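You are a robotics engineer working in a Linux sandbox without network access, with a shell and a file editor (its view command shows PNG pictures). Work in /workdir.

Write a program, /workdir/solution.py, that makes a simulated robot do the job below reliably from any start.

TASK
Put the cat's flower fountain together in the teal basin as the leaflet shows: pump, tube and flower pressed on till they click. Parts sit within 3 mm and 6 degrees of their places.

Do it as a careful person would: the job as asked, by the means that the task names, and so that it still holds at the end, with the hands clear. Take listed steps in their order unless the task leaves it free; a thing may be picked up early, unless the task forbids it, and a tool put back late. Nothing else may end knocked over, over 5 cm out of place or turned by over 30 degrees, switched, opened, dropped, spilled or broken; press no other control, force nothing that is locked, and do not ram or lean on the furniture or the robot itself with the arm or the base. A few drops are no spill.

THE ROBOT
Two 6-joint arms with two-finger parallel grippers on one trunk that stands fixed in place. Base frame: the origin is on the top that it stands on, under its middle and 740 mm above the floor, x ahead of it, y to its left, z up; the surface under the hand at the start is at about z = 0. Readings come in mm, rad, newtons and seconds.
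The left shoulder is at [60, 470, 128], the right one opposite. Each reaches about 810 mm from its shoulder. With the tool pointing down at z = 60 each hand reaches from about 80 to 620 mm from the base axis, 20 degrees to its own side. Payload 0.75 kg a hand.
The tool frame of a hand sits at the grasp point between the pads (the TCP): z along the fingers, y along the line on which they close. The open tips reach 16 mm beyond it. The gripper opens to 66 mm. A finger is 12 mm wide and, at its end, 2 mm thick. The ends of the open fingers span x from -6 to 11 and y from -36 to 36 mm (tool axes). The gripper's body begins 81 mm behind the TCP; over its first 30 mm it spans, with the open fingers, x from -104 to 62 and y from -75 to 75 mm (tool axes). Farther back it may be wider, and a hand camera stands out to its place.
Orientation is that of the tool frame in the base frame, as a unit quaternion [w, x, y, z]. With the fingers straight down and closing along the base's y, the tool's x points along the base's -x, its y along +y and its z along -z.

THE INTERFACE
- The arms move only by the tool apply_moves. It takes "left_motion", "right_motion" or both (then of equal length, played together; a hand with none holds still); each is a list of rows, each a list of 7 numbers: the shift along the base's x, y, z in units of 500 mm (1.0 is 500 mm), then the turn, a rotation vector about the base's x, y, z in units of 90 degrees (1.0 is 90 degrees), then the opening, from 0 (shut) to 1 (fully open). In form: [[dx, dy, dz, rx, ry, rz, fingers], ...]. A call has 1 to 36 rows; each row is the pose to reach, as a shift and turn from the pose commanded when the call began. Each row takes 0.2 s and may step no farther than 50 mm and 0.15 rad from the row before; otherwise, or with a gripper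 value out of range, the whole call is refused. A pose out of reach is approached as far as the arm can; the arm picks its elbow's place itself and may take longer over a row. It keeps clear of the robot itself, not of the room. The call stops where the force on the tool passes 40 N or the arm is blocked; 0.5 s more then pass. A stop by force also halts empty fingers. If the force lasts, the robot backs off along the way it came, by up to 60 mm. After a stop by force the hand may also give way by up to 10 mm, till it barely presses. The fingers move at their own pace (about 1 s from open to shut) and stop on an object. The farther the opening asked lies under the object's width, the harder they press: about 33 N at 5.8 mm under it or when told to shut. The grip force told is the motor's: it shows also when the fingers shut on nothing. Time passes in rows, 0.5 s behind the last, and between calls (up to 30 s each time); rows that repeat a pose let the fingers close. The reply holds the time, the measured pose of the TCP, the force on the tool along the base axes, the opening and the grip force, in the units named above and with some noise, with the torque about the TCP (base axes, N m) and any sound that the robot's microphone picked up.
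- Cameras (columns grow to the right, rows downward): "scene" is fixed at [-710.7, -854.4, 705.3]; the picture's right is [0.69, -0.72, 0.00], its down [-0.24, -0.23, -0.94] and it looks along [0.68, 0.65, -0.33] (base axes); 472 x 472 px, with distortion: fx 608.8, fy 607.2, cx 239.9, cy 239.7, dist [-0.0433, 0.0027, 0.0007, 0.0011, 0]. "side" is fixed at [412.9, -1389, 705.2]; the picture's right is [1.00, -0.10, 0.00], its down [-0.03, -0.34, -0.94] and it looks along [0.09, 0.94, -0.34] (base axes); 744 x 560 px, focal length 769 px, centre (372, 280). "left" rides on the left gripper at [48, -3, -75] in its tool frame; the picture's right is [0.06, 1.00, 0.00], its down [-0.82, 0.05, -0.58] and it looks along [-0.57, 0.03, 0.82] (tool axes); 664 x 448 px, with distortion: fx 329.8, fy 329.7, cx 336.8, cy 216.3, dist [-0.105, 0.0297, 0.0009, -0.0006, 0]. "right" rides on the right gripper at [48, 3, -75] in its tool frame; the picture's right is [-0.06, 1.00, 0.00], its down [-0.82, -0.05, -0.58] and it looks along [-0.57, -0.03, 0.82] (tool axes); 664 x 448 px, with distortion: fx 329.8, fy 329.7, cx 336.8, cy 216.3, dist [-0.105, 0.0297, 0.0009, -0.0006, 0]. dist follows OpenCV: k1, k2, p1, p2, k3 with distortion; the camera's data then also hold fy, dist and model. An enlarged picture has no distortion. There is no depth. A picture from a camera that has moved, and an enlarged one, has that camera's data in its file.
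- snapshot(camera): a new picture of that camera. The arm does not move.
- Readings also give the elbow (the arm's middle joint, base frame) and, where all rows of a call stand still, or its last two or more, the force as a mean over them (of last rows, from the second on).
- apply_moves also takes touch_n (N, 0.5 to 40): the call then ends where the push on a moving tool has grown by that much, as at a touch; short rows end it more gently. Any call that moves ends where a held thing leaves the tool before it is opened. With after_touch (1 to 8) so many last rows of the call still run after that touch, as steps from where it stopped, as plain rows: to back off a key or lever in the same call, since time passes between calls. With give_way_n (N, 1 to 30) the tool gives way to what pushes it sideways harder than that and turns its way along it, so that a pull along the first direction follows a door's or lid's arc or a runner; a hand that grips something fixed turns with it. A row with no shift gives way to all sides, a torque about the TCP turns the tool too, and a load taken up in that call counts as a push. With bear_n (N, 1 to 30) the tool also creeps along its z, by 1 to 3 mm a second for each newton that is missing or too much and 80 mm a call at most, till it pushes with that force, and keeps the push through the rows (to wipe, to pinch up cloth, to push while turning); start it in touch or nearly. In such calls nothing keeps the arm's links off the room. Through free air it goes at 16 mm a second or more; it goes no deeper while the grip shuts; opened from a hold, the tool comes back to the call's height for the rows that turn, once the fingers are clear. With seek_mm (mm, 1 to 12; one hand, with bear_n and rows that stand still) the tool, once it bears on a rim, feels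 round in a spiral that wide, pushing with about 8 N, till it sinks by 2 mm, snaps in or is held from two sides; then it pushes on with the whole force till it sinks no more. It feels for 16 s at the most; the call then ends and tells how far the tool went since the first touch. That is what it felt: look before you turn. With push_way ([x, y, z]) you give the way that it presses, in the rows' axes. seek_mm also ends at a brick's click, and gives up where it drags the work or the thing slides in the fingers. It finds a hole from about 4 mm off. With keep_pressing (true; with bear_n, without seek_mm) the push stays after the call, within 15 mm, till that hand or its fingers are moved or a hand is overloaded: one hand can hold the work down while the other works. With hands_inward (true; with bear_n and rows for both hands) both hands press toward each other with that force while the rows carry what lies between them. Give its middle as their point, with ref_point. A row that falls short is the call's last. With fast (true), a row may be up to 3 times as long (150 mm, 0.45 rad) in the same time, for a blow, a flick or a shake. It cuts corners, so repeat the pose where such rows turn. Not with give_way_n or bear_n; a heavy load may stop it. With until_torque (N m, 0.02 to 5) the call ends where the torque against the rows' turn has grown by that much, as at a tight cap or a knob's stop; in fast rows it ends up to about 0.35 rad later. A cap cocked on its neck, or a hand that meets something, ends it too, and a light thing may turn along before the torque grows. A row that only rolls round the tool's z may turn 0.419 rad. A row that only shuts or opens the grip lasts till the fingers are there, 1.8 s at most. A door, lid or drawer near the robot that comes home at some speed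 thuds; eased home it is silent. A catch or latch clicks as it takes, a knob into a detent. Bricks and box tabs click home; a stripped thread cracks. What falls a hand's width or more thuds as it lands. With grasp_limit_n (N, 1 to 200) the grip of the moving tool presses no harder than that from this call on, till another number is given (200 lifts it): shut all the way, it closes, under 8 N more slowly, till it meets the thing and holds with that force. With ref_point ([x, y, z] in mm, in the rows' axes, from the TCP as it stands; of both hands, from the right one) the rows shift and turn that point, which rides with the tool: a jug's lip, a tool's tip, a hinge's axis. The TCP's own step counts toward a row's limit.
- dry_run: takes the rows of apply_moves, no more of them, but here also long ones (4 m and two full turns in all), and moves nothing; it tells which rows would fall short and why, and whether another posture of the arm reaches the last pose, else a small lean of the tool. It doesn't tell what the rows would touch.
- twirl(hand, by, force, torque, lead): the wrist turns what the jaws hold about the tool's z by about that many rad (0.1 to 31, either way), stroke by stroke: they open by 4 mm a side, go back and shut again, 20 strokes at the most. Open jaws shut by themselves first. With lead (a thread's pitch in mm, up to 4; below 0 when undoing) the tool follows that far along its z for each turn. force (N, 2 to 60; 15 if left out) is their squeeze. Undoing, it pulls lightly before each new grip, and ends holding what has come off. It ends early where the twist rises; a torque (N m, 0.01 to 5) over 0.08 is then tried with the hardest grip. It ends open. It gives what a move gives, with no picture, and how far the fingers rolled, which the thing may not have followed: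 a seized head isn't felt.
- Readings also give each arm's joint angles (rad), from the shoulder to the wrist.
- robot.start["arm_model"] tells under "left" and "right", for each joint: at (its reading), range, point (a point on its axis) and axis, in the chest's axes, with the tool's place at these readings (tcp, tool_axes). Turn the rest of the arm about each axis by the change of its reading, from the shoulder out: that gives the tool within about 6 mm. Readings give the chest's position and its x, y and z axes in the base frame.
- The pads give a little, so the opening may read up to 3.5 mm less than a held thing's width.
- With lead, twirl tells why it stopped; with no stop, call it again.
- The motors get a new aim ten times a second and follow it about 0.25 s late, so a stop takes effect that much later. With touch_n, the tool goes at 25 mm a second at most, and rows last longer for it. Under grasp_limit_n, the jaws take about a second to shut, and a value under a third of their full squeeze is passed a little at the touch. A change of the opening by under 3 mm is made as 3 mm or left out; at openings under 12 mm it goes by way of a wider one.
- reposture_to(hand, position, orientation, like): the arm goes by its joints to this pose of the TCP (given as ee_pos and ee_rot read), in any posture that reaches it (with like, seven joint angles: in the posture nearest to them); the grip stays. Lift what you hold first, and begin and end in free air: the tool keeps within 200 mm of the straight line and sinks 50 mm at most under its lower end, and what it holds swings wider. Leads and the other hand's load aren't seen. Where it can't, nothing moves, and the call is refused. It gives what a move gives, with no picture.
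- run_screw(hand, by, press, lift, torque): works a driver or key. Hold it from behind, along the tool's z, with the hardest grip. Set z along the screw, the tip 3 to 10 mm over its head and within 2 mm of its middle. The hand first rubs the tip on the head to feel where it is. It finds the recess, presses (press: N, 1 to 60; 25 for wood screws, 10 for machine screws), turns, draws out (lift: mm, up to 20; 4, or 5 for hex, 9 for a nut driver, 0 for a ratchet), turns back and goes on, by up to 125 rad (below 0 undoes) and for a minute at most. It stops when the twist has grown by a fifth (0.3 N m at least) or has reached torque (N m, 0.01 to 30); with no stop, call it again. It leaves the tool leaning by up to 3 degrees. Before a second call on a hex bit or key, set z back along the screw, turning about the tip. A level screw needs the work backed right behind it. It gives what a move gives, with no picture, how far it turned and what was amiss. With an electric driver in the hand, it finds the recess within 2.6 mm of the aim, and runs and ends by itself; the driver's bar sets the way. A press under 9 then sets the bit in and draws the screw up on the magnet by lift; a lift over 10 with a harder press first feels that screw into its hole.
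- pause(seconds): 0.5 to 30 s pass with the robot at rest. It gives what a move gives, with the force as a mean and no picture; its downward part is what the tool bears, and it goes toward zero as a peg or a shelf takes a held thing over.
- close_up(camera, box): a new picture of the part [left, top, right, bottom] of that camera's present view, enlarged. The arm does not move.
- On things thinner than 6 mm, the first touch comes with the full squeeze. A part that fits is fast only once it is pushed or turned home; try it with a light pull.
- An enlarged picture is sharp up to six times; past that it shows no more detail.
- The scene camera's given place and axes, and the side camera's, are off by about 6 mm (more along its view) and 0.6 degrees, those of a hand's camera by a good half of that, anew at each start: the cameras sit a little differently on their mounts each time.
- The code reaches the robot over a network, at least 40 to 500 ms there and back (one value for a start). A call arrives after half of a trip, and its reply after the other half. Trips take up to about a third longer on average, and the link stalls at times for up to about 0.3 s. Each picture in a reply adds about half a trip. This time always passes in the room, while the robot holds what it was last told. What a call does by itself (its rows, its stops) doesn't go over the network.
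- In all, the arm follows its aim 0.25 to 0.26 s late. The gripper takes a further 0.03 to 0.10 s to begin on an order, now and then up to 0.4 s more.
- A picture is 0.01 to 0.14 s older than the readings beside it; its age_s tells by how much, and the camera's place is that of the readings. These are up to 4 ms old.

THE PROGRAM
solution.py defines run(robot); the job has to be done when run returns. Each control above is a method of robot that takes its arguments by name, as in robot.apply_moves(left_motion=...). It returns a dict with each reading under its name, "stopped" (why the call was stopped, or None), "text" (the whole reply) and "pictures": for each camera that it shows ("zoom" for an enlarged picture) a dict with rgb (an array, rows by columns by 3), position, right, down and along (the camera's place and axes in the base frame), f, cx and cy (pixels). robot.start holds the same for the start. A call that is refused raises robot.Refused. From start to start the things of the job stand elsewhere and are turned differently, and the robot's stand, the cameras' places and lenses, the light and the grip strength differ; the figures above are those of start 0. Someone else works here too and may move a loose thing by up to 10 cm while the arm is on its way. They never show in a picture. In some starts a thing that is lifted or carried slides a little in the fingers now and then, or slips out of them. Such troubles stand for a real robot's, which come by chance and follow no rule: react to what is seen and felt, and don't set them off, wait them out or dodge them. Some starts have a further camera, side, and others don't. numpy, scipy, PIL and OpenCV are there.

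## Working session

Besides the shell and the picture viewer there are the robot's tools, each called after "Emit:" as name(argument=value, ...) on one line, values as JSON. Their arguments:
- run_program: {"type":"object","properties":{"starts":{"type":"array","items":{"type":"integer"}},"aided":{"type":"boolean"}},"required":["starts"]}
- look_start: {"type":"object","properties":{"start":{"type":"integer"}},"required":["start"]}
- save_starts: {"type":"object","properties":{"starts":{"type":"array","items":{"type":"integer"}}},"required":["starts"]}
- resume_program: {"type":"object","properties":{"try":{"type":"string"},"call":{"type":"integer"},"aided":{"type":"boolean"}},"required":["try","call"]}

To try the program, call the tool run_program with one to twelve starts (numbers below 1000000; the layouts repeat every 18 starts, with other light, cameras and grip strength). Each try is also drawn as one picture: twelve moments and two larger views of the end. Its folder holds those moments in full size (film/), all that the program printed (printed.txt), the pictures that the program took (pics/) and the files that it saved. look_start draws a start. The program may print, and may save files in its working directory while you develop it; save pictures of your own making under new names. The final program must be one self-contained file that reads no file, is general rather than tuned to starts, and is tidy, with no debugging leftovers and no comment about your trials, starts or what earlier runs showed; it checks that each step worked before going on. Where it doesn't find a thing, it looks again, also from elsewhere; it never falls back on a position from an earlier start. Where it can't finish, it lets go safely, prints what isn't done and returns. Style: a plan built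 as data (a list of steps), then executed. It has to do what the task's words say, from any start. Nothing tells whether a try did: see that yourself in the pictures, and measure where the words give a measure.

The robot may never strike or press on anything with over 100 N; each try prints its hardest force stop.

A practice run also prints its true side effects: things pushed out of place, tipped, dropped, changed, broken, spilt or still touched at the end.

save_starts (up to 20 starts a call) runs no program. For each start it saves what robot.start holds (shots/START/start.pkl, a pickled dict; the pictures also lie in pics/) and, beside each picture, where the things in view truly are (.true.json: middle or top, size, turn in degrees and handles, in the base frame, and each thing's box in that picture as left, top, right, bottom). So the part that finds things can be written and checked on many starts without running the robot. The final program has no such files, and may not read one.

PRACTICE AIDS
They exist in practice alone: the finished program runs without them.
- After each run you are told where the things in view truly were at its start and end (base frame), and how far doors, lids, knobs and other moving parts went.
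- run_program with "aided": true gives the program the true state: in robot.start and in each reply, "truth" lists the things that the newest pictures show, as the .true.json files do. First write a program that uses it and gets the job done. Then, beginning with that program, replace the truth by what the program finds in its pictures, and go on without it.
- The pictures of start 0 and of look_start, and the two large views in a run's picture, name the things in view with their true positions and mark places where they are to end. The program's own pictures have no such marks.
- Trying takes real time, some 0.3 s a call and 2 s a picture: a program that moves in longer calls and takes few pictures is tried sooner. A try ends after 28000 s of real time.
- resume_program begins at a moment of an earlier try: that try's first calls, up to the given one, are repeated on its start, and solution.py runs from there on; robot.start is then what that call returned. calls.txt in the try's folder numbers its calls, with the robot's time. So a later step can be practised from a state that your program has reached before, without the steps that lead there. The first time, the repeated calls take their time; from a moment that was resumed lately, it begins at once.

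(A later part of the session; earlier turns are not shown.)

```bash
cd /workdir/dev; cat p3_arm.py p4_search.py
```

```text
# ---------------------------------------------------------------- one arm

JOINTS = [0, 1, 3, 4, 5, 6]   # the entries of the joint readings that are real joints
STIFFNESS = np.array([250.0, 250.0, 300.0, 65.0, 65.0, 65.0])   # of the joints, N m per rad
RUN_UP = np.array([0.02, 0.04, 0.035])   # a turn of the first three joints that takes up their slack
WIDEST = 66.0


def heading(v):
    return np.arctan2(v[1], v[0])


def facing(yaw, lean=0.0):
    """Tool axes with the camera looking along the yaw and the fingers leaning that way."""
    return turn(Z * yaw) @ turn(-Y * np.radians(lean)) @ DOWN


def between(a, b, stride):
    """Poses from a (left out) to b, in steps of at most stride mm."""
    spin = rotvec(b.R @ a.R.T)
    count = int(max(np.linalg.norm(b.p - a.p) / stride, np.linalg.norm(spin) / 0.12)) + 1
    return [Pose(a.p + (b.p - a.p) * k / count, turn(spin * k / count) @ a.R) for k in range(1, count + 1)]


class Link:
    """The robot, with its newest readings and whether a click has been heard."""

    def __init__(self, robot):
        self.robot, self.start = robot, robot.start
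        self.readings = dict(robot.start)
        self.clicked = False

    def call(self, control, **arguments):
        reply = getattr(self.robot, control)(**arguments)
        self.clicked |= any(sound in str(reply.get("heard")) for sound in ("snap", "click"))
        if control == "apply_moves":
            self.readings = reply
        return reply


class Arm:
    """An arm with its hand and camera.

    Its poses are the tool's places as read, with the axes set true by what the camera saw.
    """

    def __init__(self, link, side):
        self.link, self.side = link, side
        self.model = link.start["arm_model"][side]
        self.shoulder = np.add(self.model["point"][1], link.start["chest position"])
        self.skew = np.eye(3)   # the turn from the read axes to the true ones, in the arm's plane
        self.aim = self.read()
        self.opening = WIDEST
        self.tint = np.zeros(2)   # the hues that the board has in this camera
        self.mount = self.listed_mount = self.aim.inv() * camera_pose(link.start["pictures"][side])
        self.mount_score = 0.5
        self.calibrate(link.start["pictures"][side])

    def calibrate(self, pic):
        """Find where the camera truly sits from how it sees the fingers, unless that is well known."""
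        if self.mount_score < 0.8:
            loose = np.array([3, 2.5, 3.5, 0.2, 0.2, 0.2])
            fit = locate(View(pic, self.listed_mount), Fingers(self.width), ORIGIN, loose)
            say("mount", fit.score, fit.pose.p)  #D
            if fit.score > self.mount_score:
                self.mount, self.mount_score = fit.pose.inv() * self.listed_mount, fit.score

    def reading(self, name):
        return np.array(self.link.readings[f"{self.side}_{name}"], float)

    def read(self):
        w, x, y, z = self.reading("ee_rot")
        return Pose(self.reading("ee_pos"), Rotation.from_quat([x, y, z, w]).as_matrix())

    def plane(self, point):
        """Axes that point away from the shoulder, across the arm and up."""
        return turn(Z * heading(point - self.shoulder))

    def true(self, pose):
        plane = self.plane(pose.p)
        return Pose(pose.p, plane @ self.skew @ plane.T @ pose.R)

    def raw(self, pose):
        plane = self.plane(pose.p)
        return Pose(pose.p, plane @ self.skew.T @ plane.T @ pose.R)

    def correct(self, by):
        """Turn the axes that are taken for true."""
        plane = self.plane(self.tool.p)
        self.skew = plane.T @ by @ plane @ self.skew

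    @property
    def tool(self):
        return self.true(self.read())

    @property
    def width(self):
        return float(self.reading("width"))

    def stretch(self, pose):
        """The distance from the shoulder to the wrist with the tool at that pose."""
        wrist = np.linalg.norm(np.subtract(self.model["tcp"], self.model["point"][5]))
        return np.linalg.norm(pose.at(-wrist * Z) - self.shoulder)

    def jacobian(self):
        """The tool's shift (mm) and turn for each joint's turn, as the arm stands."""
        link, joints = Pose(np.zeros(3), np.eye(3)), []
        for i in JOINTS:
            point, axis = np.array(self.model["point"][i]), unit(np.array(self.model["axis"][i]))
            joints.append((link.at(point), link.R @ axis))
            spin = turn(axis * (self.reading("joint angles")[i] - self.model["at"][i]))
            link = link * Pose(point - spin @ point, spin)
        tcp = link.at(self.model["tcp"])
        return np.array([np.r_[np.cross(axis, tcp - point), axis] for point, axis in joints]).T

    def play(self, poses, **options):
        """Command a row for each pose (read axes). Returns why the arm stopped, or None."""
        for first in range(0, len(poses), 36):
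            batch = poses[first:first + 36]
            rows = [np.r_[(pose.p - self.aim.p) / 500, rotvec(pose.R @ self.aim.R.T) * 2 / np.pi,
                          self.opening / WIDEST].tolist() for pose in batch]
            stopped = self.link.call("apply_moves", **{self.side + "_motion": rows}, **options)["stopped"]
            if stopped:
                self.aim = self.read()
                return stopped
            self.aim = batch[-1]
        return None

    def move(self, *goals, stride=30.0, **options):
        """Go through the goals in straight lines."""
        poses = [self.aim]
        for goal in goals:
            poses += between(poses[-1], self.raw(goal), stride)
        return self.play(poses[1:], **options)

    def settle(self, goal, within=0.8, tries=4):
        """Come to rest at the goal.

        The joints stick, so each try takes the same run-up from above and makes up for the last miss.
        """
        goal = self.raw(goal)
        start = goal.shifted(-np.linalg.solve(np.linalg.inv(self.jacobian())[:3, :3], RUN_UP))
        for gain in [1.0] + [0.7] * (tries - 1):
            if self.play(between(self.aim, start, 25) + [start] + between(start, goal, 7)):
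                return False
            rest = self.read()
            askew = np.degrees(np.linalg.norm(rotvec(rest.R @ goal.R.T))) > 0.8
            self.aim = Pose(goal.p + gain * (rest.p - goal.p), rest.R if askew else goal.R)
            miss = rest.p - goal.p
            if np.hypot(*miss[:2]) < within and abs(miss[2]) < 2 * within and not askew:
                return True
        return False

    def grip(self, opening):
        """Send the fingers to an opening and wait till they are at rest."""
        self.opening = float(np.clip(opening, 0, WIDEST))
        for _ in range(3):
            if not self.play([self.aim] * 6):
                break

    def view(self, pic):
        """The picture with its camera set true and the fingers marked."""
        tool = self.true(camera_pose(pic) * self.listed_mount.inv())
        view = View(pic, tool * self.mount)
        view.tool, view.tint = tool, self.tint
        Fingers(self.width).cover(view, tool)
        return view

    def look(self):
        pic = self.link.call("snapshot", camera=self.side)["pictures"][self.side]
        if self.opening == WIDEST:
            self.calibrate(pic)
        return self.view(pic)

    def zoom(self, view, *things):
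        """An enlarged picture of things that the view shows, given as (shape, pose)."""
        pixels = view.project(np.vstack([pose.at(circle(shape.radius + 8, z))
                                         for shape, pose in things for z in (-4, shape.height + 4)]))
        low, high = np.maximum(pixels.min(axis=0), 0), np.minimum(pixels.max(axis=0), view.size)
        half = np.clip(((high - low) / view.size).max(), 1 / 6, 1) * view.size / 2
        middle = np.clip((low + high) / 2, half, view.size - half)
        box = np.rint(np.r_[middle - half, middle + half]).astype(int).tolist()
        close = self.view(self.link.call("close_up", camera=self.side, box=box)["pictures"]["zoom"])
        close.blockers = view.blockers
        return close

    def level(self, view, pose):
        """Take the pose's axis for upright, in the view too. Returns the pose as it then lies."""
        before = view.tool
        self.correct(swing(pose.axis, Z))
        view.tool = Pose(before.p, swing(pose.axis, Z) @ before.R)
        view.camera = view.tool * self.mount
        return view.tool * before.inv() * pose

    def give(self):
        """How the hand yields to each newton that pushes it up: its shift and its turn."""
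        jacobian = self.jacobian()
        return jacobian @ (jacobian[2] / 1000 / STIFFNESS)

    def shift(self, by, **options):
        return self.move(self.true(self.aim).shifted(by), **options)

    def press(self, most):
        """Press straight down, ever harder, till a click is heard, the hand sinks or the force is reached.

        The aim is led the way the hand would yield, so that the hand itself stays as it is.
        """
        base, give, height = self.aim, self.give(), self.tool.p[2]

        def pushing(force):
            return Pose(base.p - give[:3] * force, turn(-give[3:] * force) @ base.R)

        for force in range(4, most + 1, 4):
            if self.play([pushing(force - 2), pushing(force)]):
                return
            say("press", force, "sunk %.1f" % (height - self.tool.p[2]), self.reading("contact_force"))  #D
            if self.link.clicked or height - self.tool.p[2] > 7:
                break
        self.play([pushing(force / 2), base])


# ---------------------------------------------------------------- finding things

class Stack:
    """Parts put together, as one shape in the basin's axes."""

    def __init__(self, parts):
        self.parts = [(SHAPES[kind], pose) for kind, pose in parts]
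        self.radius = SHAPES["basin"].radius
        self.height = max(pose.p[2] + shape.height for shape, pose in self.parts)

    def edges(self, eye, gap):
        found = []
        for i, (shape, pose) in enumerate(self.parts):
            own, tangents = shape.edges(pose.local(eye), gap)
            free = ~self.hides(pose.at(own), eye, 2.5, but=i)
            found.append((pose.at(own)[free], tangents[free] @ pose.R.T))
        return [np.concatenate(column) for column in zip(*found)]

    def hides(self, points, eye, skin=0.5, but=None):
        hit = np.zeros(len(points), bool)
        for i, (shape, pose) in enumerate(self.parts):
            if i != but:
                hit |= shape.hides(pose.local(points), pose.local(eye), skin)
        return hit


# Where a part shows its colour, as (radius, height), then that colour and its scatter. Hues are
# counted from the camera's tint and brightness from the picture's median.
COLOURS = {
    "basin": ([(77, 62), (60, 50)], (0.4, 0.07, -0.2), (0.26, 0.14, 0.9)),
    "pump": ([(12, 30), (16, 20)], (0.03, 0.1, -0.8), (0.09, 0.1, 0.6)),
    "collar": ([(24.5, 22)], (0.5, 0.52, -0.45), (0.3, 0.32, 0.75)),
    "tube": ([(4, 52), (4, 34), (4, 16)], (0.37, -0.56, -0.75), (0.26, 0.35, 0.9)),
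    "dish": ([(74.5, 18.3), (58, 8)], (0.03, 0.09, 0.28), (0.08, 0.08, 0.4)),
    "pod": ([(8, 14), (16, 14)], (0.02, 0.1, -0.78), (0.09, 0.1, 0.55)),
    "disc": ([(40, 6), (74, 6)], (0.03, 0.09, 0.05), (0.08, 0.08, 0.5)),
    "flower": ([(3, 32), (7, 30)], (-0.04, -0.64, 0.06), (0.16, 0.47, 0.5)),
}


# For a part that can fall over: the tilt at which it then lies, and how far the hand leans
# one way to take it and the other way to stand it up.
FALLEN = {"pump": (90, 25, 40), "collar": (90, 15, 35), "tube": (90, 35, 55), "pod": (90, 15, 35),
          "flower": (48, 10, 30)}


def lowest(shape, axes):
    """How far a part with these axes reaches below its foot."""
    return np.max(shape.section @ (np.hypot(*axes[:2, 2]), -axes[2, 2]))


def lying(kind):
    """The poses of a part that has fallen over in any direction, with its middle above the origin."""
    shape = SHAPES[kind]
    spins = np.arange(3) * 2 * np.pi / 3 / shape.repeat if shape.repeat else [0]
    turns = [turn(Z * a) @ turn(Y * np.radians(FALLEN[kind][0])) @ turn(Z * spin)
             for a in np.arange(12) * np.pi / 6 for spin in spins]
    return [Pose(Z * lowest(shape, axes) - across(axes[:, 2], Z) * shape.height / 2, axes) for axes in turns]


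def fallen(pose):
    return angle(pose.axis, Z) > 0.6


def locate_part(view, kind, guess, loose):
    """Locate a part. One that has fallen over keeps its tilt, and is loose along and about the floor's axes."""
    if not fallen(guess):
        return locate(view, SHAPES[kind], guess, loose)
    middle = Pose(guess.at(Z * SHAPES[kind].height / 2), np.eye(3))
    fit = locate(view, Stack([(kind, middle.inv() * guess)]), middle, np.r_[loose[:3], 1.5, 1.5, 8])
    return fit._replace(pose=fit.pose * middle.inv() * guess)


def colours(view):
    """Green over red, blue over green and brightness, as logarithms: for each pixel, and their medians."""
    if "colours" not in view.maps:
        red, green, blue = cv2.GaussianBlur(view.tone, (0, 0), 1.0).transpose(2, 0, 1) / 100
        seen = np.dstack([green - red, blue - green, (red + green + blue) / 3])
        view.maps["colours"] = seen, np.median(seen[view.covered == 0], axis=0)
    return view.maps["colours"]


def colour_share(view, kind, pose, shifts=ORIGIN.p, rings=None):
    """For a part at that pose, or at each of its shifts: how much of its rings in sight has its colour."""
    own_rings, colour, scatter = COLOURS[kind]
    if kind not in view.maps:
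        seen, median = colours(view)
        view.maps[kind] = np.exp(-0.5 * (((seen - np.r_[view.tint, median[2]] - colour) / scatter) ** 4).sum(axis=2))
    a = np.arange(12) * np.pi / 6
    spots = np.vstack([np.c_[r * np.cos(a), r * np.sin(a), np.full(12, z)] for r, z in rings or own_rings])
    pixels = view.project(shifts[..., None, :] + pose.at(spots))
    shown = view.shows(pixels)
    return (view.read(view.maps[kind], pixels) * shown).sum(-1) / np.maximum(shown.sum(-1), 0.5 * len(spots))


def find_turn(view, shape, fit, loose):
    """Turn a part that is fitted by its round edges till its marks agree as well."""
    if not shape.repeat:
        return fit
    poses = [fit.pose * Pose(np.zeros(3), turn(Z * a))
             for a in np.linspace(-np.pi, np.pi, 120 // shape.repeat + 6) / shape.repeat]
    scores = []
    for pose in poses:
        own, ways = template(view, shape, pose)
        scores.append(match(view, pose.at(own), ways, 2))
    return refine(view, shape, poses[np.argmax(scores)], np.r_[loose[:5], 3])


def spot(view, kind, floor, allowed, lean, may_lie=False):
    """The likeliest places of a part that stands on that floor within some degrees of lean, as (trust, fit)."""
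    shape, postures = SHAPES[kind], [ORIGIN] + (lying(kind) if may_lie else [])
    step = 2 + shape.radius / 10
    x, y = np.meshgrid(np.arange(40, 560, step), np.arange(-520, 520, step))
    feet = np.c_[x.ravel(), y.ravel(), np.full(x.size, floor)]
    feet = feet[allowed(feet) & (np.linalg.norm(feet - view.camera.p, axis=1) < 520)]
    feet = feet[(np.abs(view.project(feet) - view.size / 2) < 0.55 * view.size).all(axis=1)]
    if not len(feet):
        return []
    around = [(shape.radius + 16, shape.height / 2)]
    shares = np.array([colour_share(view, kind, posture, feet) *
                       (1 - 0.8 * colour_share(view, kind, posture, feet, around)) for posture in postures])
    loose = np.array([2 * step, 2 * step, 6, lean, lean, 0.1])
    found = []
    while len(found) < 3 and shares.max() > 0.25:
        near = np.linalg.norm(feet - feet[np.argmax(shares.max(axis=0))], axis=1) < shape.radius + 8
        fits = []
        for posture, share in zip(postures, shares[:, near]):
            if share.max() > 0.6 * shares.max():
                guess = posture.shifted(np.average(feet[near], axis=0, weights=share ** 8))
                fits.append(locate_part(view, kind, guess, loose) if fallen(guess) else
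                            find_turn(view, shape, locate(view, shape.plain, guess, loose), loose))
        shares[:, near] = 0
        found.append(max([(trust(view, kind, fit), fit) for fit in fits], key=lambda one: one[0]))
    return found


def trust(view, kind, fit):
    """How sure it is, from 0 to 1, that the fit has met that part."""
    shape = SHAPES[kind]
    in_sight = len(view.outline(shape, fit.pose)[0]) / max(len(view.outline(shape, fit.pose, anywhere=True)[0]), 1)
    return fit.score * min(1, 0.25 + 1.5 * colour_share(view, kind, fit.pose)) * min(1, in_sight / 0.6)
```

```bash
cd /workdir/dev; sed -n 1,345p p5_job.py
```

```text
# ---------------------------------------------------------------- the plan

# kind: the part; onto: what it is seated on; seat: where its foot ends on that; entry: how far above
# its seat it begins to engage; hold: at what height and width the pads take it; squeeze: how far under
# that width they are sent; push: for a part that has to click, at what height and opening the
# fingertips can press on it; watched: it hides its seat from its own hand, so the other hand looks.
Step = namedtuple("Step", "kind onto seat entry hold squeeze push watched")
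PLAN = [
    Step("pump", "basin", (0, 0, 8), 7, (18, 38), 38, (30, 22), False),
    Step("collar", "basin", (0, 0, 15), 23, (13, 56), 3, None, False),
    Step("tube", "basin", (0, 0, 38), 14, (56, 17), 17, (67, 0), False),
    Step("dish", "basin", (0, 0, 46), 60, (13.5, 28), 28, None, True),
    Step("pod", "dish", (RING, 0, 3.3), 4, (11.5, 40), 5, None, False),
    Step("pod", "dish", (-RING, 0, 3.3), 4, (11.5, 40), 5, None, False),
    Step("disc", "basin", (0, 0, 65), 41, (17, 30), 30, None, True),
    Step("flower", "basin", (0, 0, 95), 11, (25, 22), 22, (32, 0), False),
]
ATTEMPTS = 10   # at each step

# Places to look from: degrees inward about the shoulder, mm from it and the hand's lean.
LOOKOUTS = [(52, 430, 0), (52, 330, 0), (52, 240, 0), (60, 190, -20), (75, 330, 0), (20, 400, 0), (20, 250, 0),
            (95, 260, -15), (15, 190, -20)]
# Where a part that catches on its seat's edge is tried next: mm away from the shoulder and across.
NUDGES = [(-0.3, 0), (-1.5, 0), (-0.5, 1.5), (-0.5, -1.5), (1.2, 0), (-2.2, 1.5), (-2.2, -1.5), (1, 2), (1, -2)]
ON_PEGS = ("tube", "flower")   # the parts that are laid out on pegs
FLOORS = {"basin": 8, "dish": 3.3, "disc": 6}   # where things lie in the wide parts
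PAD = np.array([2.1, 0, 11])   # the middle between the pads, in tool axes
CRUISE = 170.0                 # the height at which an empty hand clears everything

Sighting = namedtuple("Sighting", "trust kind pose")
# frame: ahead of the hand, along its closing line and back up its way down; lean: of the fingers, ahead.
Way = namedtuple("Way", "frame lean opening")
Load = namedtuple("Load", "held place axes")   # the part's pose in the tool; where and with what axes to set it down


class Trouble(Exception):
    """Something did not go as it should."""


class Missing(Trouble):
    """A thing is not seen from any lookout."""


def check(stopped):
    if stopped:
        raise Trouble(stopped)


def upright(pose):
    return Pose(pose.p, swing(pose.axis, Z) @ pose.R)


def tilt(pose):
    return np.degrees(angle(pose.axis, Z))


def resting(pose):
    """A part's pose as it stands: upright, unless it plainly leans on something."""
    return upright(pose) if tilt(pose) < 4 else pose


def apart(a, b):
    """The distance between points as seen from above."""
    return np.linalg.norm((a - b)[..., :2], axis=-1)


def overlap(a, b):
    return apart(a.pose.p, b.pose.p) < 0.8 * (SHAPES[a.kind].radius + SHAPES[b.kind].radius)


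def half_turn(a):
    """The angle of a line, which is the same after half a turn."""
    return (a + np.pi / 2) % np.pi - np.pi / 2


def fan(most, stride):
    """Angles from none out to that many degrees either way."""
    return np.radians(sorted(range(most, -most - 1, -stride), key=abs))


def hand_points(width):
    """Points on the outside of the fingers, the camera and the gripper's body, in tool axes."""
    points = [(x, side * (width / 2 + y), 16 - s) for s in range(0, 80, 6) for side in (-1, 1)
              for x in (-3 - 0.36 * s, 2, 8 + 0.2 * s) for y in (0.1 * s, 2 + 0.45 * s)]
    points += [(x, y, z) for x, z in ((30, -88), (48, -75), (68, -61)) for y in (-25, -12, 0, 12, 25)]
    points += [(x, y, z) for x in range(-104, 63, 15) for y in range(-75, 76, 15) for z in (-81, -111)]
    return np.array(points, float)


class Job:
    def __init__(self, robot):
        self.link = Link(robot)
        self.arms = [Arm(self.link, side) for side in ("left", "right")]
        self.arm = self.arms[0]            # the arm at work
        self.built = [("basin", ORIGIN)]   # the parts in place, in the basin's axes
        self.basin = {}                    # where each arm sees the basin
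        self.loose = [step.kind for step in PLAN]
        self.sightings = []                # of the loose parts, the newest first
        self.load = None                   # what the arm at work holds
        self.places = None                 # where parts stood flat on the board
        self.lost = set()                  # the parts that were not found standing

    def other(self, arm):
        return self.arms[arm is self.arms[0]]

    def nearest(self, point):
        return min(self.arms, key=lambda arm: apart(point, arm.shoulder))

    def sighted(self, kind):
        return [one for one in self.sightings if one.kind == kind]

    def standing(self, arm):
        """What is built so far, as (shape, pose) for that arm."""
        return [(SHAPES[kind], self.basin[arm] * pose) for kind, pose in self.built]

    def widest(self):
        """The topmost of the wide parts in place, and its pose in the basin's axes."""
        return [(kind, pose) for kind, pose in self.built if kind in FLOORS][-1]

    def seat(self, step):
        """The step's seat in the basin's axes."""
        return dict(self.built)[step.onto] * Pose(np.array(step.seat, float), np.eye(3))

    # ------------------------------------------------------------ getting about

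    @staticmethod
    def travel(arm, goal, height=CRUISE):
        """Go to the goal, and sideways no lower than the height."""
        if apart(goal.p, arm.tool.p) > 10:
            if arm.tool.p[2] < height - 5:
                check(arm.shift(Z * (height + 15 - arm.tool.p[2]), stride=15))
            check(arm.move(goal.shifted(Z * max(height - goal.p[2], 0))))
        check(arm.move(goal))

    @staticmethod
    def post(arm, inward, reach, lean, height):
        yaw = -np.sign(arm.shoulder[1]) * np.radians(inward)
        return Pose(arm.shoulder * (1, 1, 0) + turn(Z * yaw) @ (reach, 0, height), facing(yaw, lean))

    def park(self, arm):
        goal = self.post(arm, 20, 280, 0, 230)
        if np.linalg.norm(arm.tool.p - goal.p) > 40:
            self.travel(arm, goal)

    def face_basin(self, arm, back, height, lean):
        """Bring an empty hand to look at the basin, from that far back and that high."""
        arm.opening = WIDEST
        plane = arm.plane(self.basin[arm].p)
        self.travel(arm, Pose(self.basin[arm].p + plane @ (-back, 0, height), facing(heading(plane[:, 0]), lean)))

    def watch(self, arm):
        """Post the arm beside the basin, to watch the other hand's work."""
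        for _ in range(3):
            before = self.basin[arm].p
            self.face_basin(arm, 210, 160, 26)
            if self.find_stack(arm, arm.look(), 10) and apart(self.basin[arm].p, before) < 25:
                return
        raise Trouble("the basin is no longer where it was")

    # ------------------------------------------------------------ finding

    def fit_stack(self, arm, view, guess, slack):
        """Find what is built so far near the guess, and level the arm by it."""
        stack = Stack(self.built)
        spin = 0.1 if "dish" not in dict(self.built) else 3 if slack > 3 else 0.3
        loose = np.array([slack, slack, min(slack, 6), 1.5, 1.5, spin])
        fit = locate(view, stack, guess, loose)
        fit = refine(view, stack, fit.pose, loose * (2, 2, 2, 2, 2, 1), spread=0.8)
        dbg("stack", view, [(stack, fit.pose)], fit, guess)  #D
        if fit.score < 0.42 or fit.seen < 320:
            return False
        before, self.basin[arm] = self.basin.get(arm), arm.level(view, fit.pose)
        if before is None or apart(before.p, fit.pose.p) > 20:
            self.basin[self.other(arm)] = self.basin[arm]
        return True

    def find_stack(self, arm, view, slack):
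        """Find what is built so far where it was last seen, or else anywhere in the picture."""
        if self.basin and self.fit_stack(arm, view, self.basin[arm], slack):
            return True
        kind, seat = self.widest()
        sure, fit = max(spot(view, kind, 5 + seat.p[2], lambda feet: True, 4),
                        key=lambda one: one[0], default=(0, None))
        if sure < 0.38:
            return False
        fit = refine(view, SHAPES[kind], fit.pose, np.array([20, 20, 20, 6, 6, 1]))
        guesses = [fit.pose * Pose(np.zeros(3), turn(Z * a)) * seat.inv() for a in (0, np.pi)]
        before = self.basin.get(arm, ORIGIN)
        return self.fit_stack(arm, view, min(guesses, key=lambda pose: angle(pose.R[:, 0], before.R[:, 0])), 4)

    def scan(self, arm, view, kinds, floor, allowed, lean):
        """Note the loose parts that the picture shows on that floor, each checked on an enlargement."""
        found = [Sighting(sure, kind, fit.pose) for kind in sorted(set(kinds))
                 for sure, fit in spot(view, kind, floor, allowed, lean, kind in self.lost) if sure > 0.45]
        while found:
            first = max(found, key=lambda one: one.trust)
            rivals = {one.kind: one for one in sorted(found, key=lambda one: one.trust) if overlap(one, first)}
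            found = [one for one in found if not overlap(one, first)]
            if any(old.kind == first.kind and old.trust > 0.8 and apart(old.pose.p, first.pose.p) < 10
                   for old in self.sightings):
                continue
            close = arm.zoom(view, (SHAPES[first.kind], first.pose))
            checked = []
            for _, kind, pose in rivals.values():
                fit = locate_part(close, kind, pose, np.array([2, 2, 3, 0.7 * lean, 0.7 * lean, 2]))
                dbg("spot " + kind, close, [(SHAPES[kind], fit.pose)], fit, pose, "trust %.2f at %s" % (trust(view, kind, fit), fit.pose.p.round()))  #D
                checked.append(Sighting(trust(view, kind, fit), kind, resting(fit.pose)))
            self.note(max(checked, key=lambda one: one.trust))

    def note(self, new):
        """Keep a sighting, unless a surer one of another part stands in its place."""
        if new.trust > max([0.6] + [old.trust for old in self.sightings if old.kind != new.kind and overlap(old, new)]):
            self.forget(new)
            others = [old for old in self.sightings if old.kind != new.kind]
            self.sightings = [new, *self.sighted(new.kind)][:self.loose.count(new.kind)] + others

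    def forget(self, sighting):
        self.sightings = [old for old in self.sightings if not overlap(old, sighting)]

    def scan_board(self, arm, view, allowed):
        basin = self.basin[arm].p
        self.scan(arm, view, self.loose, basin[2], lambda feet: allowed(feet) & (apart(feet, basin) > 85), 1.5)

    def survey(self, arm, lookout):
        """Look for the basin and the loose parts from one lookout."""
        self.park(self.other(arm))
        arm.opening = WIDEST
        self.travel(arm, self.post(arm, *lookout, 280))
        view = arm.look()
        view.tint = arm.tint = colours(view)[1][:2]
        if self.find_stack(arm, view, 10) or self.basin:
            self.scan_board(arm, view, lambda feet: apart(feet, arm.shoulder) < 540)

    def search(self, found):
        """Go from lookout to lookout, the best ones first, till found() holds. Returns whether it does."""
        for lookouts in (LOOKOUTS[:3], LOOKOUTS[3:]):
            for arm in (self.arm, self.other(self.arm)):
                for lookout in lookouts:
                    if found():
                        return True
                    self.survey(arm, lookout)
        return found()

    def explore(self):
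        """Look over the whole board."""
        for arm in self.arms:
            for lookout in LOOKOUTS[:3]:
                self.survey(arm, lookout)
        if not self.search(lambda: self.basin):
            raise Missing("the basin was not found")
        self.places = [one.pose.p for one in self.sightings if one.kind not in ON_PEGS]

    def search_basin(self, arm, step):
        """Look for a lost part on what is built. Returns its pose in the basin's axes if it is at its seat."""
        self.park(self.other(arm))
        self.face_basin(arm, 100, 175, 0)
        view = arm.look()
        self.find_stack(arm, view, 10)
        view.blockers = self.standing(arm)
        basin, seat, (wide, base) = self.basin[arm], self.seat(step), self.widest()
        placed = [basin.at(pose.p) for kind, pose in self.built if kind == step.kind]
        known = len(self.sighted(step.kind))
        places = [(basin.at(seat.p), 12), (basin.at(base.p + Z * FLOORS[wide]), 80), (basin.at(seat.p + Z * step.entry), 25)]
        for middle, radius in places:
            self.scan(arm, view, [step.kind], middle[2],
                      lambda feet: np.all([apart(feet, middle) < radius] + [apart(feet, p) > 35 for p in placed], axis=0), 5)
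            if len(self.sighted(step.kind)) > known:
                found = self.sighted(step.kind)[0]
                part = basin.inv() * found.pose
                say("IN BASIN", step.kind, part.p - seat.p, "tilt %.1f" % tilt(part), rel_truth(step.kind))  #D
                if np.linalg.norm(part.p - seat.p) > 7:
                    return None
                self.forget(found)
                return self.inspect(arm, step, Pose(seat.p, upright(part).R)) or part
        return None

    # ------------------------------------------------------------ taking a part

    def placing_axes(self, arm, step):
        """The yaw and the lean of the hand as it seats the part."""
        seat = self.basin[arm] * self.seat(step)
        yaw, leans = heading(seat.p - arm.shoulder), (12, 16, 20, 24)
        if any(step.seat[:2]):   # beside the tube, which the fingers have to straddle
            off = half_turn(yaw - heading(seat.p - self.basin[arm].p))
            yaw, leans = yaw + np.clip(off, -0.38, 0.38) - off, (12, 16)
        highest = seat.p + Z * (step.entry + step.hold[0] + 45)
        return yaw, next((lean for lean in leans if arm.stretch(Pose(highest, facing(yaw, lean))) < 550), leans[-1])

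    def ways(self, arm, step, part):
        """The ways to take a part, the best first."""
        openings = [min(step.hold[1] + spare, WIDEST) for spare in (26, 14, 9)]
        if not fallen(part):
            yaw, lean = self.placing_axes(arm, step)
            return [Way(turn(Z * (yaw + a)), lean, opening) for opening in openings for a in fan(90, 15)]
        outward = arm.plane(part.p)[:, 0] @ unit(across(part.axis, Z))
        ways = [Way(turn(part.axis * roll) @ turn(Z * heading(side * part.axis)), -side * FALLEN[step.kind][1], opening)
                for roll in fan(45, 15) for opening in openings for side in (1, -1) if side * outward > -0.5]
        floor = part.p[2] - lowest(SHAPES[step.kind], part.R)
        return [way for way in ways if self.grasp(step, part, way).at(hand_points(way.opening))[:, 2].min() > floor + 2]

    @staticmethod
    def grasp(step, part, way):
        """The tool's pose that has the part between the pads."""
        axes = way.frame @ facing(0, way.lean)
        return Pose(part.at(Z * step.hold[0]) + way.frame[:, 2] * (3 if fallen(part) else 0) - axes @ PAD, axes)

    def room(self, arm, step, part, way):
        """How far the hand stays from other things as it goes down round the part."""
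        points = self.grasp(step, part, way).at(hand_points(way.opening))
        things = [*self.standing(arm), (PEDESTAL, ORIGIN.shifted(across(arm.shoulder, Z)))]
        things += [(SHAPES[one.kind], one.pose) for one in self.sightings
                   if not overlap(one, Sighting(1, step.kind, part))]
        return min(shape.gap(pose.local(points)) for shape, pose in things if shape is not SHAPES["ring"])

    def sight(self, arm, step, view, guess, slack):
        """The pose of a part that stands about where it is guessed, or None."""
        shape = SHAPES[step.kind]
        big = shape.radius > 50
        view.blockers = self.standing(arm)
        lean = 3 if tilt(guess) > 4 else 1.5 if big else 0.7
        loose = np.array([slack, slack, min(slack, 6), lean, lean, 3])
        fit = locate_part(view, step.kind, guess, loose)
        if step.kind == "tube" and fit.score > 0.4:   # its rim's edges lie too close for the whole picture
            view = arm.zoom(view, (shape, fit.pose))
            ends = [ORIGIN, Pose(Z * shape.height, DOWN)] if fallen(guess) else [ORIGIN]   # their chamfers differ
            fit = max((locate_part(view, step.kind, fit.pose * end, np.r_[2.5, 2.5, 4, loose[3:]]) for end in ends),
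                      key=lambda one: one.score)
        dbg("see " + step.kind, view, [(shape, fit.pose)], fit, guess)  #D
        if fit.score < 0.55 or fit.seen < 80:
            return None
        if big and tilt(guess) < 4 and apart(fit.pose.p, self.basin[arm].p) > 85:
            return arm.level(view, fit.pose)
        return resting(fit.pose)

    def approach(self, arm, step, part):
        """Come over the part, turned so that the fingers have room. Returns its pose and that way."""
        way, moved = None, True
        for _ in range(5):
            ways = self.ways(arm, step, part)
            rooms = [min(self.room(arm, step, part, one), 8) for one in ways]
            if not moved and self.room(arm, step, part, way) > max(rooms) - 2:
                return part, way
            if fallen(part) and max(rooms) < 1:
```

```bash
cd /workdir/dev; sed -n 346,680p p5_job.py; cat debug.py; cat build.sh
```

```text
                break
            way = ways[np.argmax(rooms)]
            say("pick", step.kind, "yaw %.0f of %.0f roll %.0f lean %d open %d room %.0f" % (np.degrees(heading(way[0][:, 0])), np.degrees(heading(ways[0][0][:, 0])), np.degrees(np.arcsin(way[0][2, 1])), way[1], way[2], self.room(arm, step, part, way)))  #D
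            arm.opening = way.opening
            self.travel(arm, self.grasp(step, part, way).shifted(way.frame @ (-20, 0, 75)))
            view = arm.look()
            seen = self.sight(arm, step, view, part, 12)
            if seen:
                self.note(Sighting(1, step.kind, seen))
            self.scan_board(arm, view, lambda feet: apart(feet, part.p) < 170)
            if seen is None:
                raise Trouble(f"the {step.kind} is no longer where it was")
            part, moved = seen, apart(seen.p, part.p) > 20
        raise Trouble(f"the hand finds no room round the {step.kind}")

    def pick(self, step):
        """Close the fingers of the nearer hand on the part."""
        sighting = self.sighted(step.kind)[0]
        arm = self.arm = self.nearest(sighting.pose.p)
        self.forget(sighting)
        self.park(self.other(arm))
        first, way = self.approach(arm, step, sighting.pose)

        def look_again(slack):
            seen = self.sight(arm, step, arm.look(), part, slack)
            if seen is None or apart(seen.p, first.p) > 7:
                raise Trouble(f"the {step.kind} is no longer where it was")
            return seen, (arm.tool.p - self.grasp(step, seen, way).p) @ way.frame

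        part, up = first, way.frame[:, 2]
        for attempt in range(6):
            arm.settle(self.grasp(step, part, way).shifted(up * 25), within=1.5, tries=2)
            part, miss = look_again(4)
            say("above", miss)  #D
            if np.linalg.norm(miss[:2]) > 2.2:
                continue
            check(arm.shift(-up * miss[2], stride=6, touch_n=10))
            part, miss = look_again(2)
            say("down", miss)  #D
            if (np.abs(miss) < np.array([2.5, 3.0, 2.0]) + 0.2 * attempt).all():
                break
        else:
            raise Trouble(f"the hand could not be lined up with the {step.kind}")
        if not SHAPES[step.kind].repeat:   # a round part's axes are set by the hand's
            part = Pose(part.p, swing(up, part.axis) @ way.frame)
        held = arm.tool.inv() * part
        self.forget(Sighting(1, step.kind, part))
        arm.grip(step.hold[1] - step.squeeze)
        say("gripped", arm.width, arm.reading("finger_force"))  #D
        place = part.p - Z * lowest(SHAPES[step.kind], part.R)
        self.load = Load(held.shifted(-Y * held.at(Z * step.hold[0])[1]), place, arm.tool.R)
        self.link.clicked = False
        self.check_hold(step)

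    def gripping(self, step):
        """Whether the fingers stand as they do with the part between them."""
        return -(6 if step.kind == "collar" else 3.5) < self.arm.width - step.hold[1] < 2

    def check_hold(self, step):
        if not self.gripping(step):
            raise Trouble(f"the {step.kind} is not between the fingers")

    # ------------------------------------------------------------ seating a part

    def measure(self, eye, shape, guess, slack, zoom=False):
        """Fit a part near the guess and the basin beside it, in one picture. Returns the part's pose."""
        view = eye.look()
        if zoom:
            view = eye.zoom(view, (shape, guess), (SHAPES["basin"], self.basin[eye]))
        view.blockers = self.standing(eye)
        near = refine(view, shape, guess, np.array([0.6, 0.6, 0.6, 0.7, 0.7, 1]), spread=0.7)
        wide = locate(view, shape, guess, np.array([*np.clip([slack, slack, slack], 2.5, (12, 12, 6)), 3, 3, 3]))
        fit = wide if wide.score > near.score + 0.04 or wide.seen > 500 else near
        dbg("part", view, [(shape, fit.pose)], fit, guess, "near %.2f wide %.2f" % (near.score, wide.score))  #D
        if fit.score < 0.45:
            raise Trouble("the part is not seen where it should be")
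        view.blockers = [(shape, fit.pose)]
        part = view.tool.inv() * fit.pose
        if not self.fit_stack(eye, view, self.basin[eye], slack):
            raise Trouble("the basin is no longer where it was")
        return view.tool * part

    def gauge(self, step, slack):
        """Look at the held part and its seat. Returns the tool's pose that has the part seated."""
        arm, held = self.arm, self.load.held
        shape = SHAPES[step.kind]
        self.check_hold(step)
        if step.kind == "collar":
            shape = Squashed(shape, min(arm.width / step.hold[1], 1))
        if step.watched:
            eye = self.other(arm)
            guess = self.basin[eye] * self.basin[arm].inv() * arm.tool * held
            part = self.measure(eye, shape, guess, slack, zoom=True)
            held = Pose(held.at(Z * step.hold[0]), arm.tool.R.T @ part.R) * Pose(-Z * step.hold[0], np.eye(3))
            self.basin[arm] = self.basin[eye].shifted((arm.tool * held).p - part.p)
        else:
            part = self.measure(arm, shape, arm.tool * held, slack)
            held = arm.tool.inv() * part
        self.load = self.load._replace(held=held)
        axes = upright(arm.tool * held).R @ held.R.T
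        return Pose((self.basin[arm] * self.seat(step)).p - axes @ held.p, axes)

    def carry(self, step):
        """Lift the part and take it over its seat."""
        arm, held = self.arm, self.load.held
        axes = facing(*self.placing_axes(arm, step))
        axes = swing(axes @ held.axis, Z) @ axes
        if step.kind == "dish":   # its rings go where the hands can get at them
            off = half_turn(heading(axes @ held.R[:, 0]) - np.pi / 2)
            axes = turn(Z * (np.clip(off, -0.25, 0.25) - off)) @ axes
        top = max([SHAPES[one.kind].height for one in self.sightings] + [Stack(self.built).height])
        over = (self.basin[arm] * self.seat(step)).p + Z * (top + 20 - self.seat(step).p[2])
        goal = Pose(over - axes @ held.p, axes)
        mischief(self, step, goal)  #D
        self.travel(arm, goal, goal.p[2])

    def insert(self, step):
        """Line the held part up over its seat and lower it in."""
        def lower(height):
            """Go down to that height over the seat, or till the part jams. Returns the height reached."""
            arm.shift(Z * (goal.p[2] + height - arm.aim.p[2]), stride=4, touch_n=14)
            report(arm, goal, "lower %d" % height)  #D
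            self.check_hold(step)
            return arm.tool.p[2] - goal.p[2]

        arm = self.arm
        # A wide part that binds on the tube slides home once it is let go; pulling it would lift the basin.
        enough = step.entry - 7 if step.watched else 6 if step.push else 3
        arm.settle(self.gauge(step, 10).shifted(Z * (step.entry + 15)), tries=1)
        goal = self.gauge(step, 3)
        for nudge in NUDGES:
            nudge = arm.plane(goal.p) @ (*nudge, 0)
            for attempt in range(8):
                arm.settle(goal.shifted(nudge + Z * (step.entry + 5)), within=0.6, tries=3)
                goal = self.gauge(step, 2)
                say("over", (arm.tool.p - goal.p - Z * step.entry) @ arm.plane(goal.p), "tilt %.1f" % tilt(arm.tool * self.load.held), rel_truth(step.kind))  #D
                if apart(arm.tool.p, goal.p + nudge) < 0.7 + 0.15 * attempt and tilt(arm.tool * self.load.held) < 1.7:
                    break
            else:
                raise Trouble(f"the {step.kind} could not be lined up with its place")
            self.link.clicked = False
            height = lower(max(step.entry - 9, -2))
            if height < step.entry - 1.5:
                if step.entry > 9:
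                    height = lower(0 if step.push else -2)
                if height < enough:
                    return
            say("STUCK", height)  #D
            check(arm.shift(Z * (step.entry + 30 - height), stride=6))
            goal = self.gauge(step, 4)
        raise Trouble(f"the {step.kind} would not go in")

    def release(self, step):
        self.load = None
        self.arm.grip(min(step.hold[1] + 14, WIDEST))
        check(self.arm.shift(Z * 60, stride=10))

    def push_home(self, arm, step):
        """Press on the part's top with the fingertips."""
        height, opening = step.push
        axes = facing(*self.placing_axes(arm, step))
        arm.grip(opening)
        for _ in range(4):
            seat = self.basin[arm] * self.seat(step)
            goal = Pose(self.measure(arm, SHAPES[step.kind], seat, 3).at(Z * height) - axes @ (TIP + X), axes)
            if np.linalg.norm(arm.tool.p - goal.p - 6 * Z) < 2 and apart(arm.tool.p, goal.p) < 1:
                break
            arm.settle(goal.shifted(6 * Z), within=0.6)
        check(arm.shift(Z * (goal.p[2] - 2 - arm.aim.p[2]), stride=3))
        report(arm, goal, "on top")  #D
        arm.press(32)
        check(arm.shift(Z * 60, stride=10))
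        arm.grip(WIDEST)

    def inspect(self, eye, step, guess):
        """Look at the part in its place. Returns its pose in the basin's axes, or None if it is not there."""
        shape = SHAPES[step.kind]
        view = eye.look()
        if step.watched:
            view = eye.zoom(view, (SHAPES["basin"], self.basin[eye]), (shape, self.basin[eye] * guess))
        built, self.built = self.built, self.built + [(step.kind, guess)]
        found = self.fit_stack(eye, view, self.basin[eye], 4)
        self.built = built
        if not found:
            return None
        guess = self.basin[eye] * guess
        close = view if step.watched else eye.zoom(view, (shape, guess))
        close.blockers = self.standing(eye)
        near = refine(close, shape, guess, np.array([1, 1, 0.6, 0.7, 0.7, 2]), spread=1)
        wide = locate(close, shape, guess, np.array([3, 3, 3, 3, 3, 3]))
        fit = wide if wide.score > near.score + 0.04 else near
        dbg("inspect", close, [(shape, fit.pose)], fit, guess, "near %.2f wide %.2f" % (near.score, wide.score))  #D
        say("colour %.2f" % colour_share(view, step.kind, fit.pose))  #D
        return self.basin[eye].inv() * fit.pose if fit.score > 0.5 else None

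    def finish(self, arm, step, part):
        """Press the part home if it has still to click, and count it as built if it sits in its place."""
        seat = self.seat(step)
        for _ in range(3):
            say("CONFIRM", step.kind, part and (part.p - seat.p, "tilt %.1f" % tilt(part)), rel_truth(step.kind))  #D
            if part and step.push and not self.link.clicked and apart(part.p, seat.p) < 2.5 and tilt(part) < 8:
                self.push_home(arm, step)
                part = self.inspect(arm, step, Pose(seat.p, upright(part).R))
            else: break  #D
        if part is None:
            raise Trouble(f"the {step.kind} is not in its place")
        if not (step.push and self.link.clicked):
            if np.linalg.norm(part.p - seat.p) > (2.5 if step.push else 3) or tilt(part) > 4.5:
                self.note(Sighting(1, step.kind, self.basin[arm] * part))
                raise Trouble(f"the {step.kind} does not sit in its place")
            if step.push:
                print(f"The {step.kind} sits in its place under the full push, but no click was heard.")
        self.built.append((step.kind, Pose(seat.p, upright(part).R)))
        if step.kind == "dish":
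            self.built += [("ring", self.seat(later)) for later in PLAN if later.onto == "dish"]
        self.loose.remove(step.kind)
        self.link.clicked = False

    # ------------------------------------------------------------ whole steps

    def do(self, step):
        """Find the step's part, take it, seat it and see that it sits."""
        if self.places is None:
            self.explore()
        for arm in (self.arm, self.other(self.arm)):
            if len(self.sighted(step.kind)) < self.loose.count(step.kind):
                part = self.search_basin(arm, step)
                if part:
                    return self.finish(arm, step, part)
        if not self.search(lambda: self.sighted(step.kind)):
            self.lost |= {step.kind} & set(FALLEN)
            raise Missing(f"the {step.kind} was not found")
        if fallen(self.sighted(step.kind)[0].pose):
            self.stand_up(step)
        self.pick(step)
        arm = self.arm
        eye = self.other(arm) if step.watched else arm
        if step.watched:
            self.watch(eye)
        self.carry(step)
        self.insert(step)
        if step.push and not self.link.clicked:
            arm.press(28)
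        guess = Pose(self.seat(step).p, upright(self.basin[arm].inv() * arm.tool * self.load.held).R)
        self.release(step)
        return self.finish(arm, step, self.inspect(eye, step, guess))

    def stand_up(self, step):
        """Take a part that has fallen over to a free place, and let it go so nearly upright that it stands."""
        self.pick(step)
        arm, held = self.arm, self.load.held
        lean = -np.sign(held.axis[0]) * FALLEN[step.kind][2]
        parts = [Pose(place, np.eye(3)) for place in self.places + [self.load.place]
                 if not any(overlap(one, Sighting(1, step.kind, ORIGIN.shifted(place))) for one in self.sightings)]
        # Fingers that lean away from the shoulder would line up with the forearm and lock the wrist.
        turns = [turn(Z * a) for a in fan(120, 30) if lean * np.cos(a) < 5]
        choices = [(part, Way(arm.plane(part.p) @ aside, lean, WIDEST)) for part in parts for aside in turns]
        choices = [one for one in choices if arm.stretch(self.grasp(step, *one).shifted(Z * CRUISE)) < 560]
        if not choices:
            raise Trouble(f"there is no free place to stand the {step.kind} on")
        part, way = max(choices, key=lambda one: min(self.room(arm, step, *one), 25))
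        say("STAND UP at", part.p, "yaw %.0f lean %.0f room %.0f" % (np.degrees(heading(way.frame[:, 0])), lean, self.room(arm, step, part, way)), rel_truth(step.kind))  #D
        check(arm.shift(Z * 100, stride=15))
        self.check_hold(step)
        self.load = Load(held, part.p, self.grasp(step, part, way).R)
        self.set_down(step)
        self.note(Sighting(1, step.kind, Pose(part.p, upright(arm.tool * held).R)))
        self.release(step)

    def set_down(self, step):
        """Lower the held part onto its place till it touches."""
        arm, (held, place, axes) = self.arm, self.load
        if angle(axes @ held.axis, Z) < 0.3:
            axes = swing(axes @ held.axis, Z) @ axes
        goal = Pose(place + Z * lowest(SHAPES[step.kind], axes @ held.R) - axes @ held.p, axes)
        self.travel(arm, goal.shifted(Z * 80), CRUISE + 20)
        soft = step.kind == "collar"   # the fingers stand the same with it and without it
        if soft and colour_share(arm.look(), step.kind, arm.tool * held) < 0.25:
            return
        arm.settle(goal.shifted(Z * 28), within=2, tries=2)
        report(arm, goal, "over place")  #D
        arm.shift(-Z * 42, stride=4, touch_n=10)
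        report(arm, goal, "set down"); arm.look(); say(rel_truth(step.kind))  #D

    def recover(self, step):
        """Put back what is held, unless it is fast in its seat, and lift the hands."""
        if self.load:
            if not self.link.clicked and (self.gripping(step) or self.arm.width > self.arm.opening + 3):
                self.set_down(step)
            self.release(step)
        for arm in self.arms:
            if arm.tool.p[2] < CRUISE - 20:
                arm.grip(max(arm.opening, min(arm.width + 12, WIDEST)))
                check(arm.shift(Z * (CRUISE + 15 - arm.tool.p[2]), stride=15))

    def withdraw(self, step):
        """Leave the hands empty and clear of the work."""
        self.recover(step)
        for arm in self.arms:
            self.park(arm)


def persist(robot, job, action, step):
    """Try the action, and after a trouble recover and try again. Returns whether it got done."""
    failures = 0
    while failures < ATTEMPTS:
        try:
            if failures:
                job.recover(step)
            action(step)
            return True
        except (Trouble, robot.Refused) as trouble:
            print(f"At the {step.kind}: {trouble}")
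            say("TROUBLE", step.kind, trouble, rel_truth(step.kind))  #D
            if isinstance(trouble, Missing) and DEV_SHORT: return False  #D
            failures += ATTEMPTS / 2 if isinstance(trouble, Missing) else 1
    return False


def run(robot):
    robot = watch(robot)  #D
    try:  #D
        assemble(robot)  #D
    finally:  #D
        robot.save()  #D
def assemble(robot):  #D
    job = Job(robot)
    for step in PLAN:
        if not persist(robot, job, job.do, step):
            break
    persist(robot, job, job.withdraw, step)
    print("Not done: " + ", ".join(job.loose) if job.loose else "The fountain is put together.")


# ---- dev only
import pickle, time, os
np.set_printoptions(suppress=True, linewidth=200, precision=1, floatmode="fixed")
_G = {"n": 0, "robot": None}


class Logged:
    def __init__(self, robot):
        self.robot, self.start, self.log, self.Refused = robot, robot.start, [], robot.Refused
        self.log.append(("start", {}, robot.start))
        self.truth = robot.start.get("truth")

    def __getattr__(self, name):
        def call(**kw):
            reply = getattr(self.robot, name)(**kw)
            self.log.append((name, kw, reply))
            if reply.get("truth"): self.truth = reply["truth"]
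            for k in reply:
                if "sound" in k or "heard" in k: say("SOUND", k, reply[k])
            if reply.get("stopped"): say("STOPPED", reply["stopped"])
            return reply
        return call

    def save(self):
        pickle.dump(self.log, open("log.pkl", "wb"))


def watch(robot):
    _G["robot"] = Logged(robot)
    return _G["robot"]


def say(*a):
    with open("log.txt", "a") as f:
        print("%3d" % (len(_G["robot"].log) - 1), *a, file=f)


def rel_truth(kind):
    T = _G["robot"].truth
    if not T: return ""
    b = [t for t in T if "basin" in t["name"]]
    return [(np.subtract(t["centre"], b[0]["centre"] if b else 0).tolist(), t["foot_top_z"], t.get("tilt")) for t in T if kind in t["name"] and "leaflet" not in t["name"] and "board" not in t["name"]]


def dbg(tag, view, items, fit, guess, extra=""):
    _G["n"] += 1
    say("  [%d] %s score %.2f seen %.0f moved %s turned %s" % (_G["n"], tag, fit.score, fit.seen, fit.pose.p - guess.p, np.degrees(rotvec(fit.pose.R @ guess.R.T))), extra)
    im = np.ascontiguousarray(view.rgb).copy()
    for shape, pose in items:
        for u, v in view.outline(shape, pose, gap=7)[1]:
            cv2.circle(im, (int(u * 8), int(v * 8)), 6, (255, 0, 0), -1, cv2.LINE_AA, 3)
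    cv2.imwrite("d%03d_%s.jpg" % (_G["n"], tag.replace(" ", "_")), im[:, :, ::-1], [cv2.IMWRITE_JPEG_QUALITY, 88])


def report(arm, goal, tag):
    say(tag, (arm.tool.p - goal.p) @ arm.plane(goal.p), "tilt", np.degrees(rotvec(arm.tool.R @ goal.R.T)) @ arm.plane(goal.p), "F", arm.reading("contact_force") @ arm.plane(goal.p), "w", arm.width)


DEV_SHORT = False
MISCHIEF = {}   # layout's basin (x, y) -> {kind: action}


def mischief(job, step, goal):
    """Dev only: rehearse a trouble on the way to the basin."""
    T = _G["robot"].start.get("truth") or []
    b = [t["centre"] for t in T if "basin" in t["name"]]
    todo = next((v for k, v in MISCHIEF.items() if b and np.hypot(b[0][0] - k[0], b[0][1] - k[1]) < 1.5), {})
    what = todo.pop(step.kind, None)
    if what is None: return
    arm = job.arm
    say("MISCHIEF", step.kind, what)
    if isinstance(what, tuple):   # the basin is believed to be elsewhere
        for a in job.arms: job.basin[a] = job.basin[a].shifted(np.array([*what, 0.0]))
        raise_ = goal.shifted(np.array([*what, 0.0]))
        goal.p[:] = raise_.p
        return
    hold = arm.opening
    if what < 0:   # during the lift, at that share of the height
        arm.shift(Z * (goal.p[2] + 15 - arm.tool.p[2]) * -what, stride=15)
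    else:
        arm.shift(Z * (goal.p[2] + 15 - arm.tool.p[2]), stride=15)
        path = between(arm.aim, arm.raw(goal), 30)
        n = max(int(round(what * len(path))), 1)
        arm.play(path[:n])
        if what >= 1: arm.settle(job.gauge(step, 10).shifted(Z * (step.entry + 15)), tries=1)
    arm.grip(min(step.hold[1] + 5, WIDEST))
    arm.grip(hold)
    arm.look()
    raise Trouble("rehearsed drop")
#!/bin/bash
# build.sh        -> solution.py with the dev hooks (#D lines + debug.py)
# build.sh final  -> clean solution.py
cd /workdir/dev
if [ "$1" = final ]; then cat p[0-9]_*.py | grep -v '#D$' > ../solution.py
else cat p[0-9]_*.py debug.py "$@" > ../solution.py; fi
python3 -m py_compile ../solution.py
```

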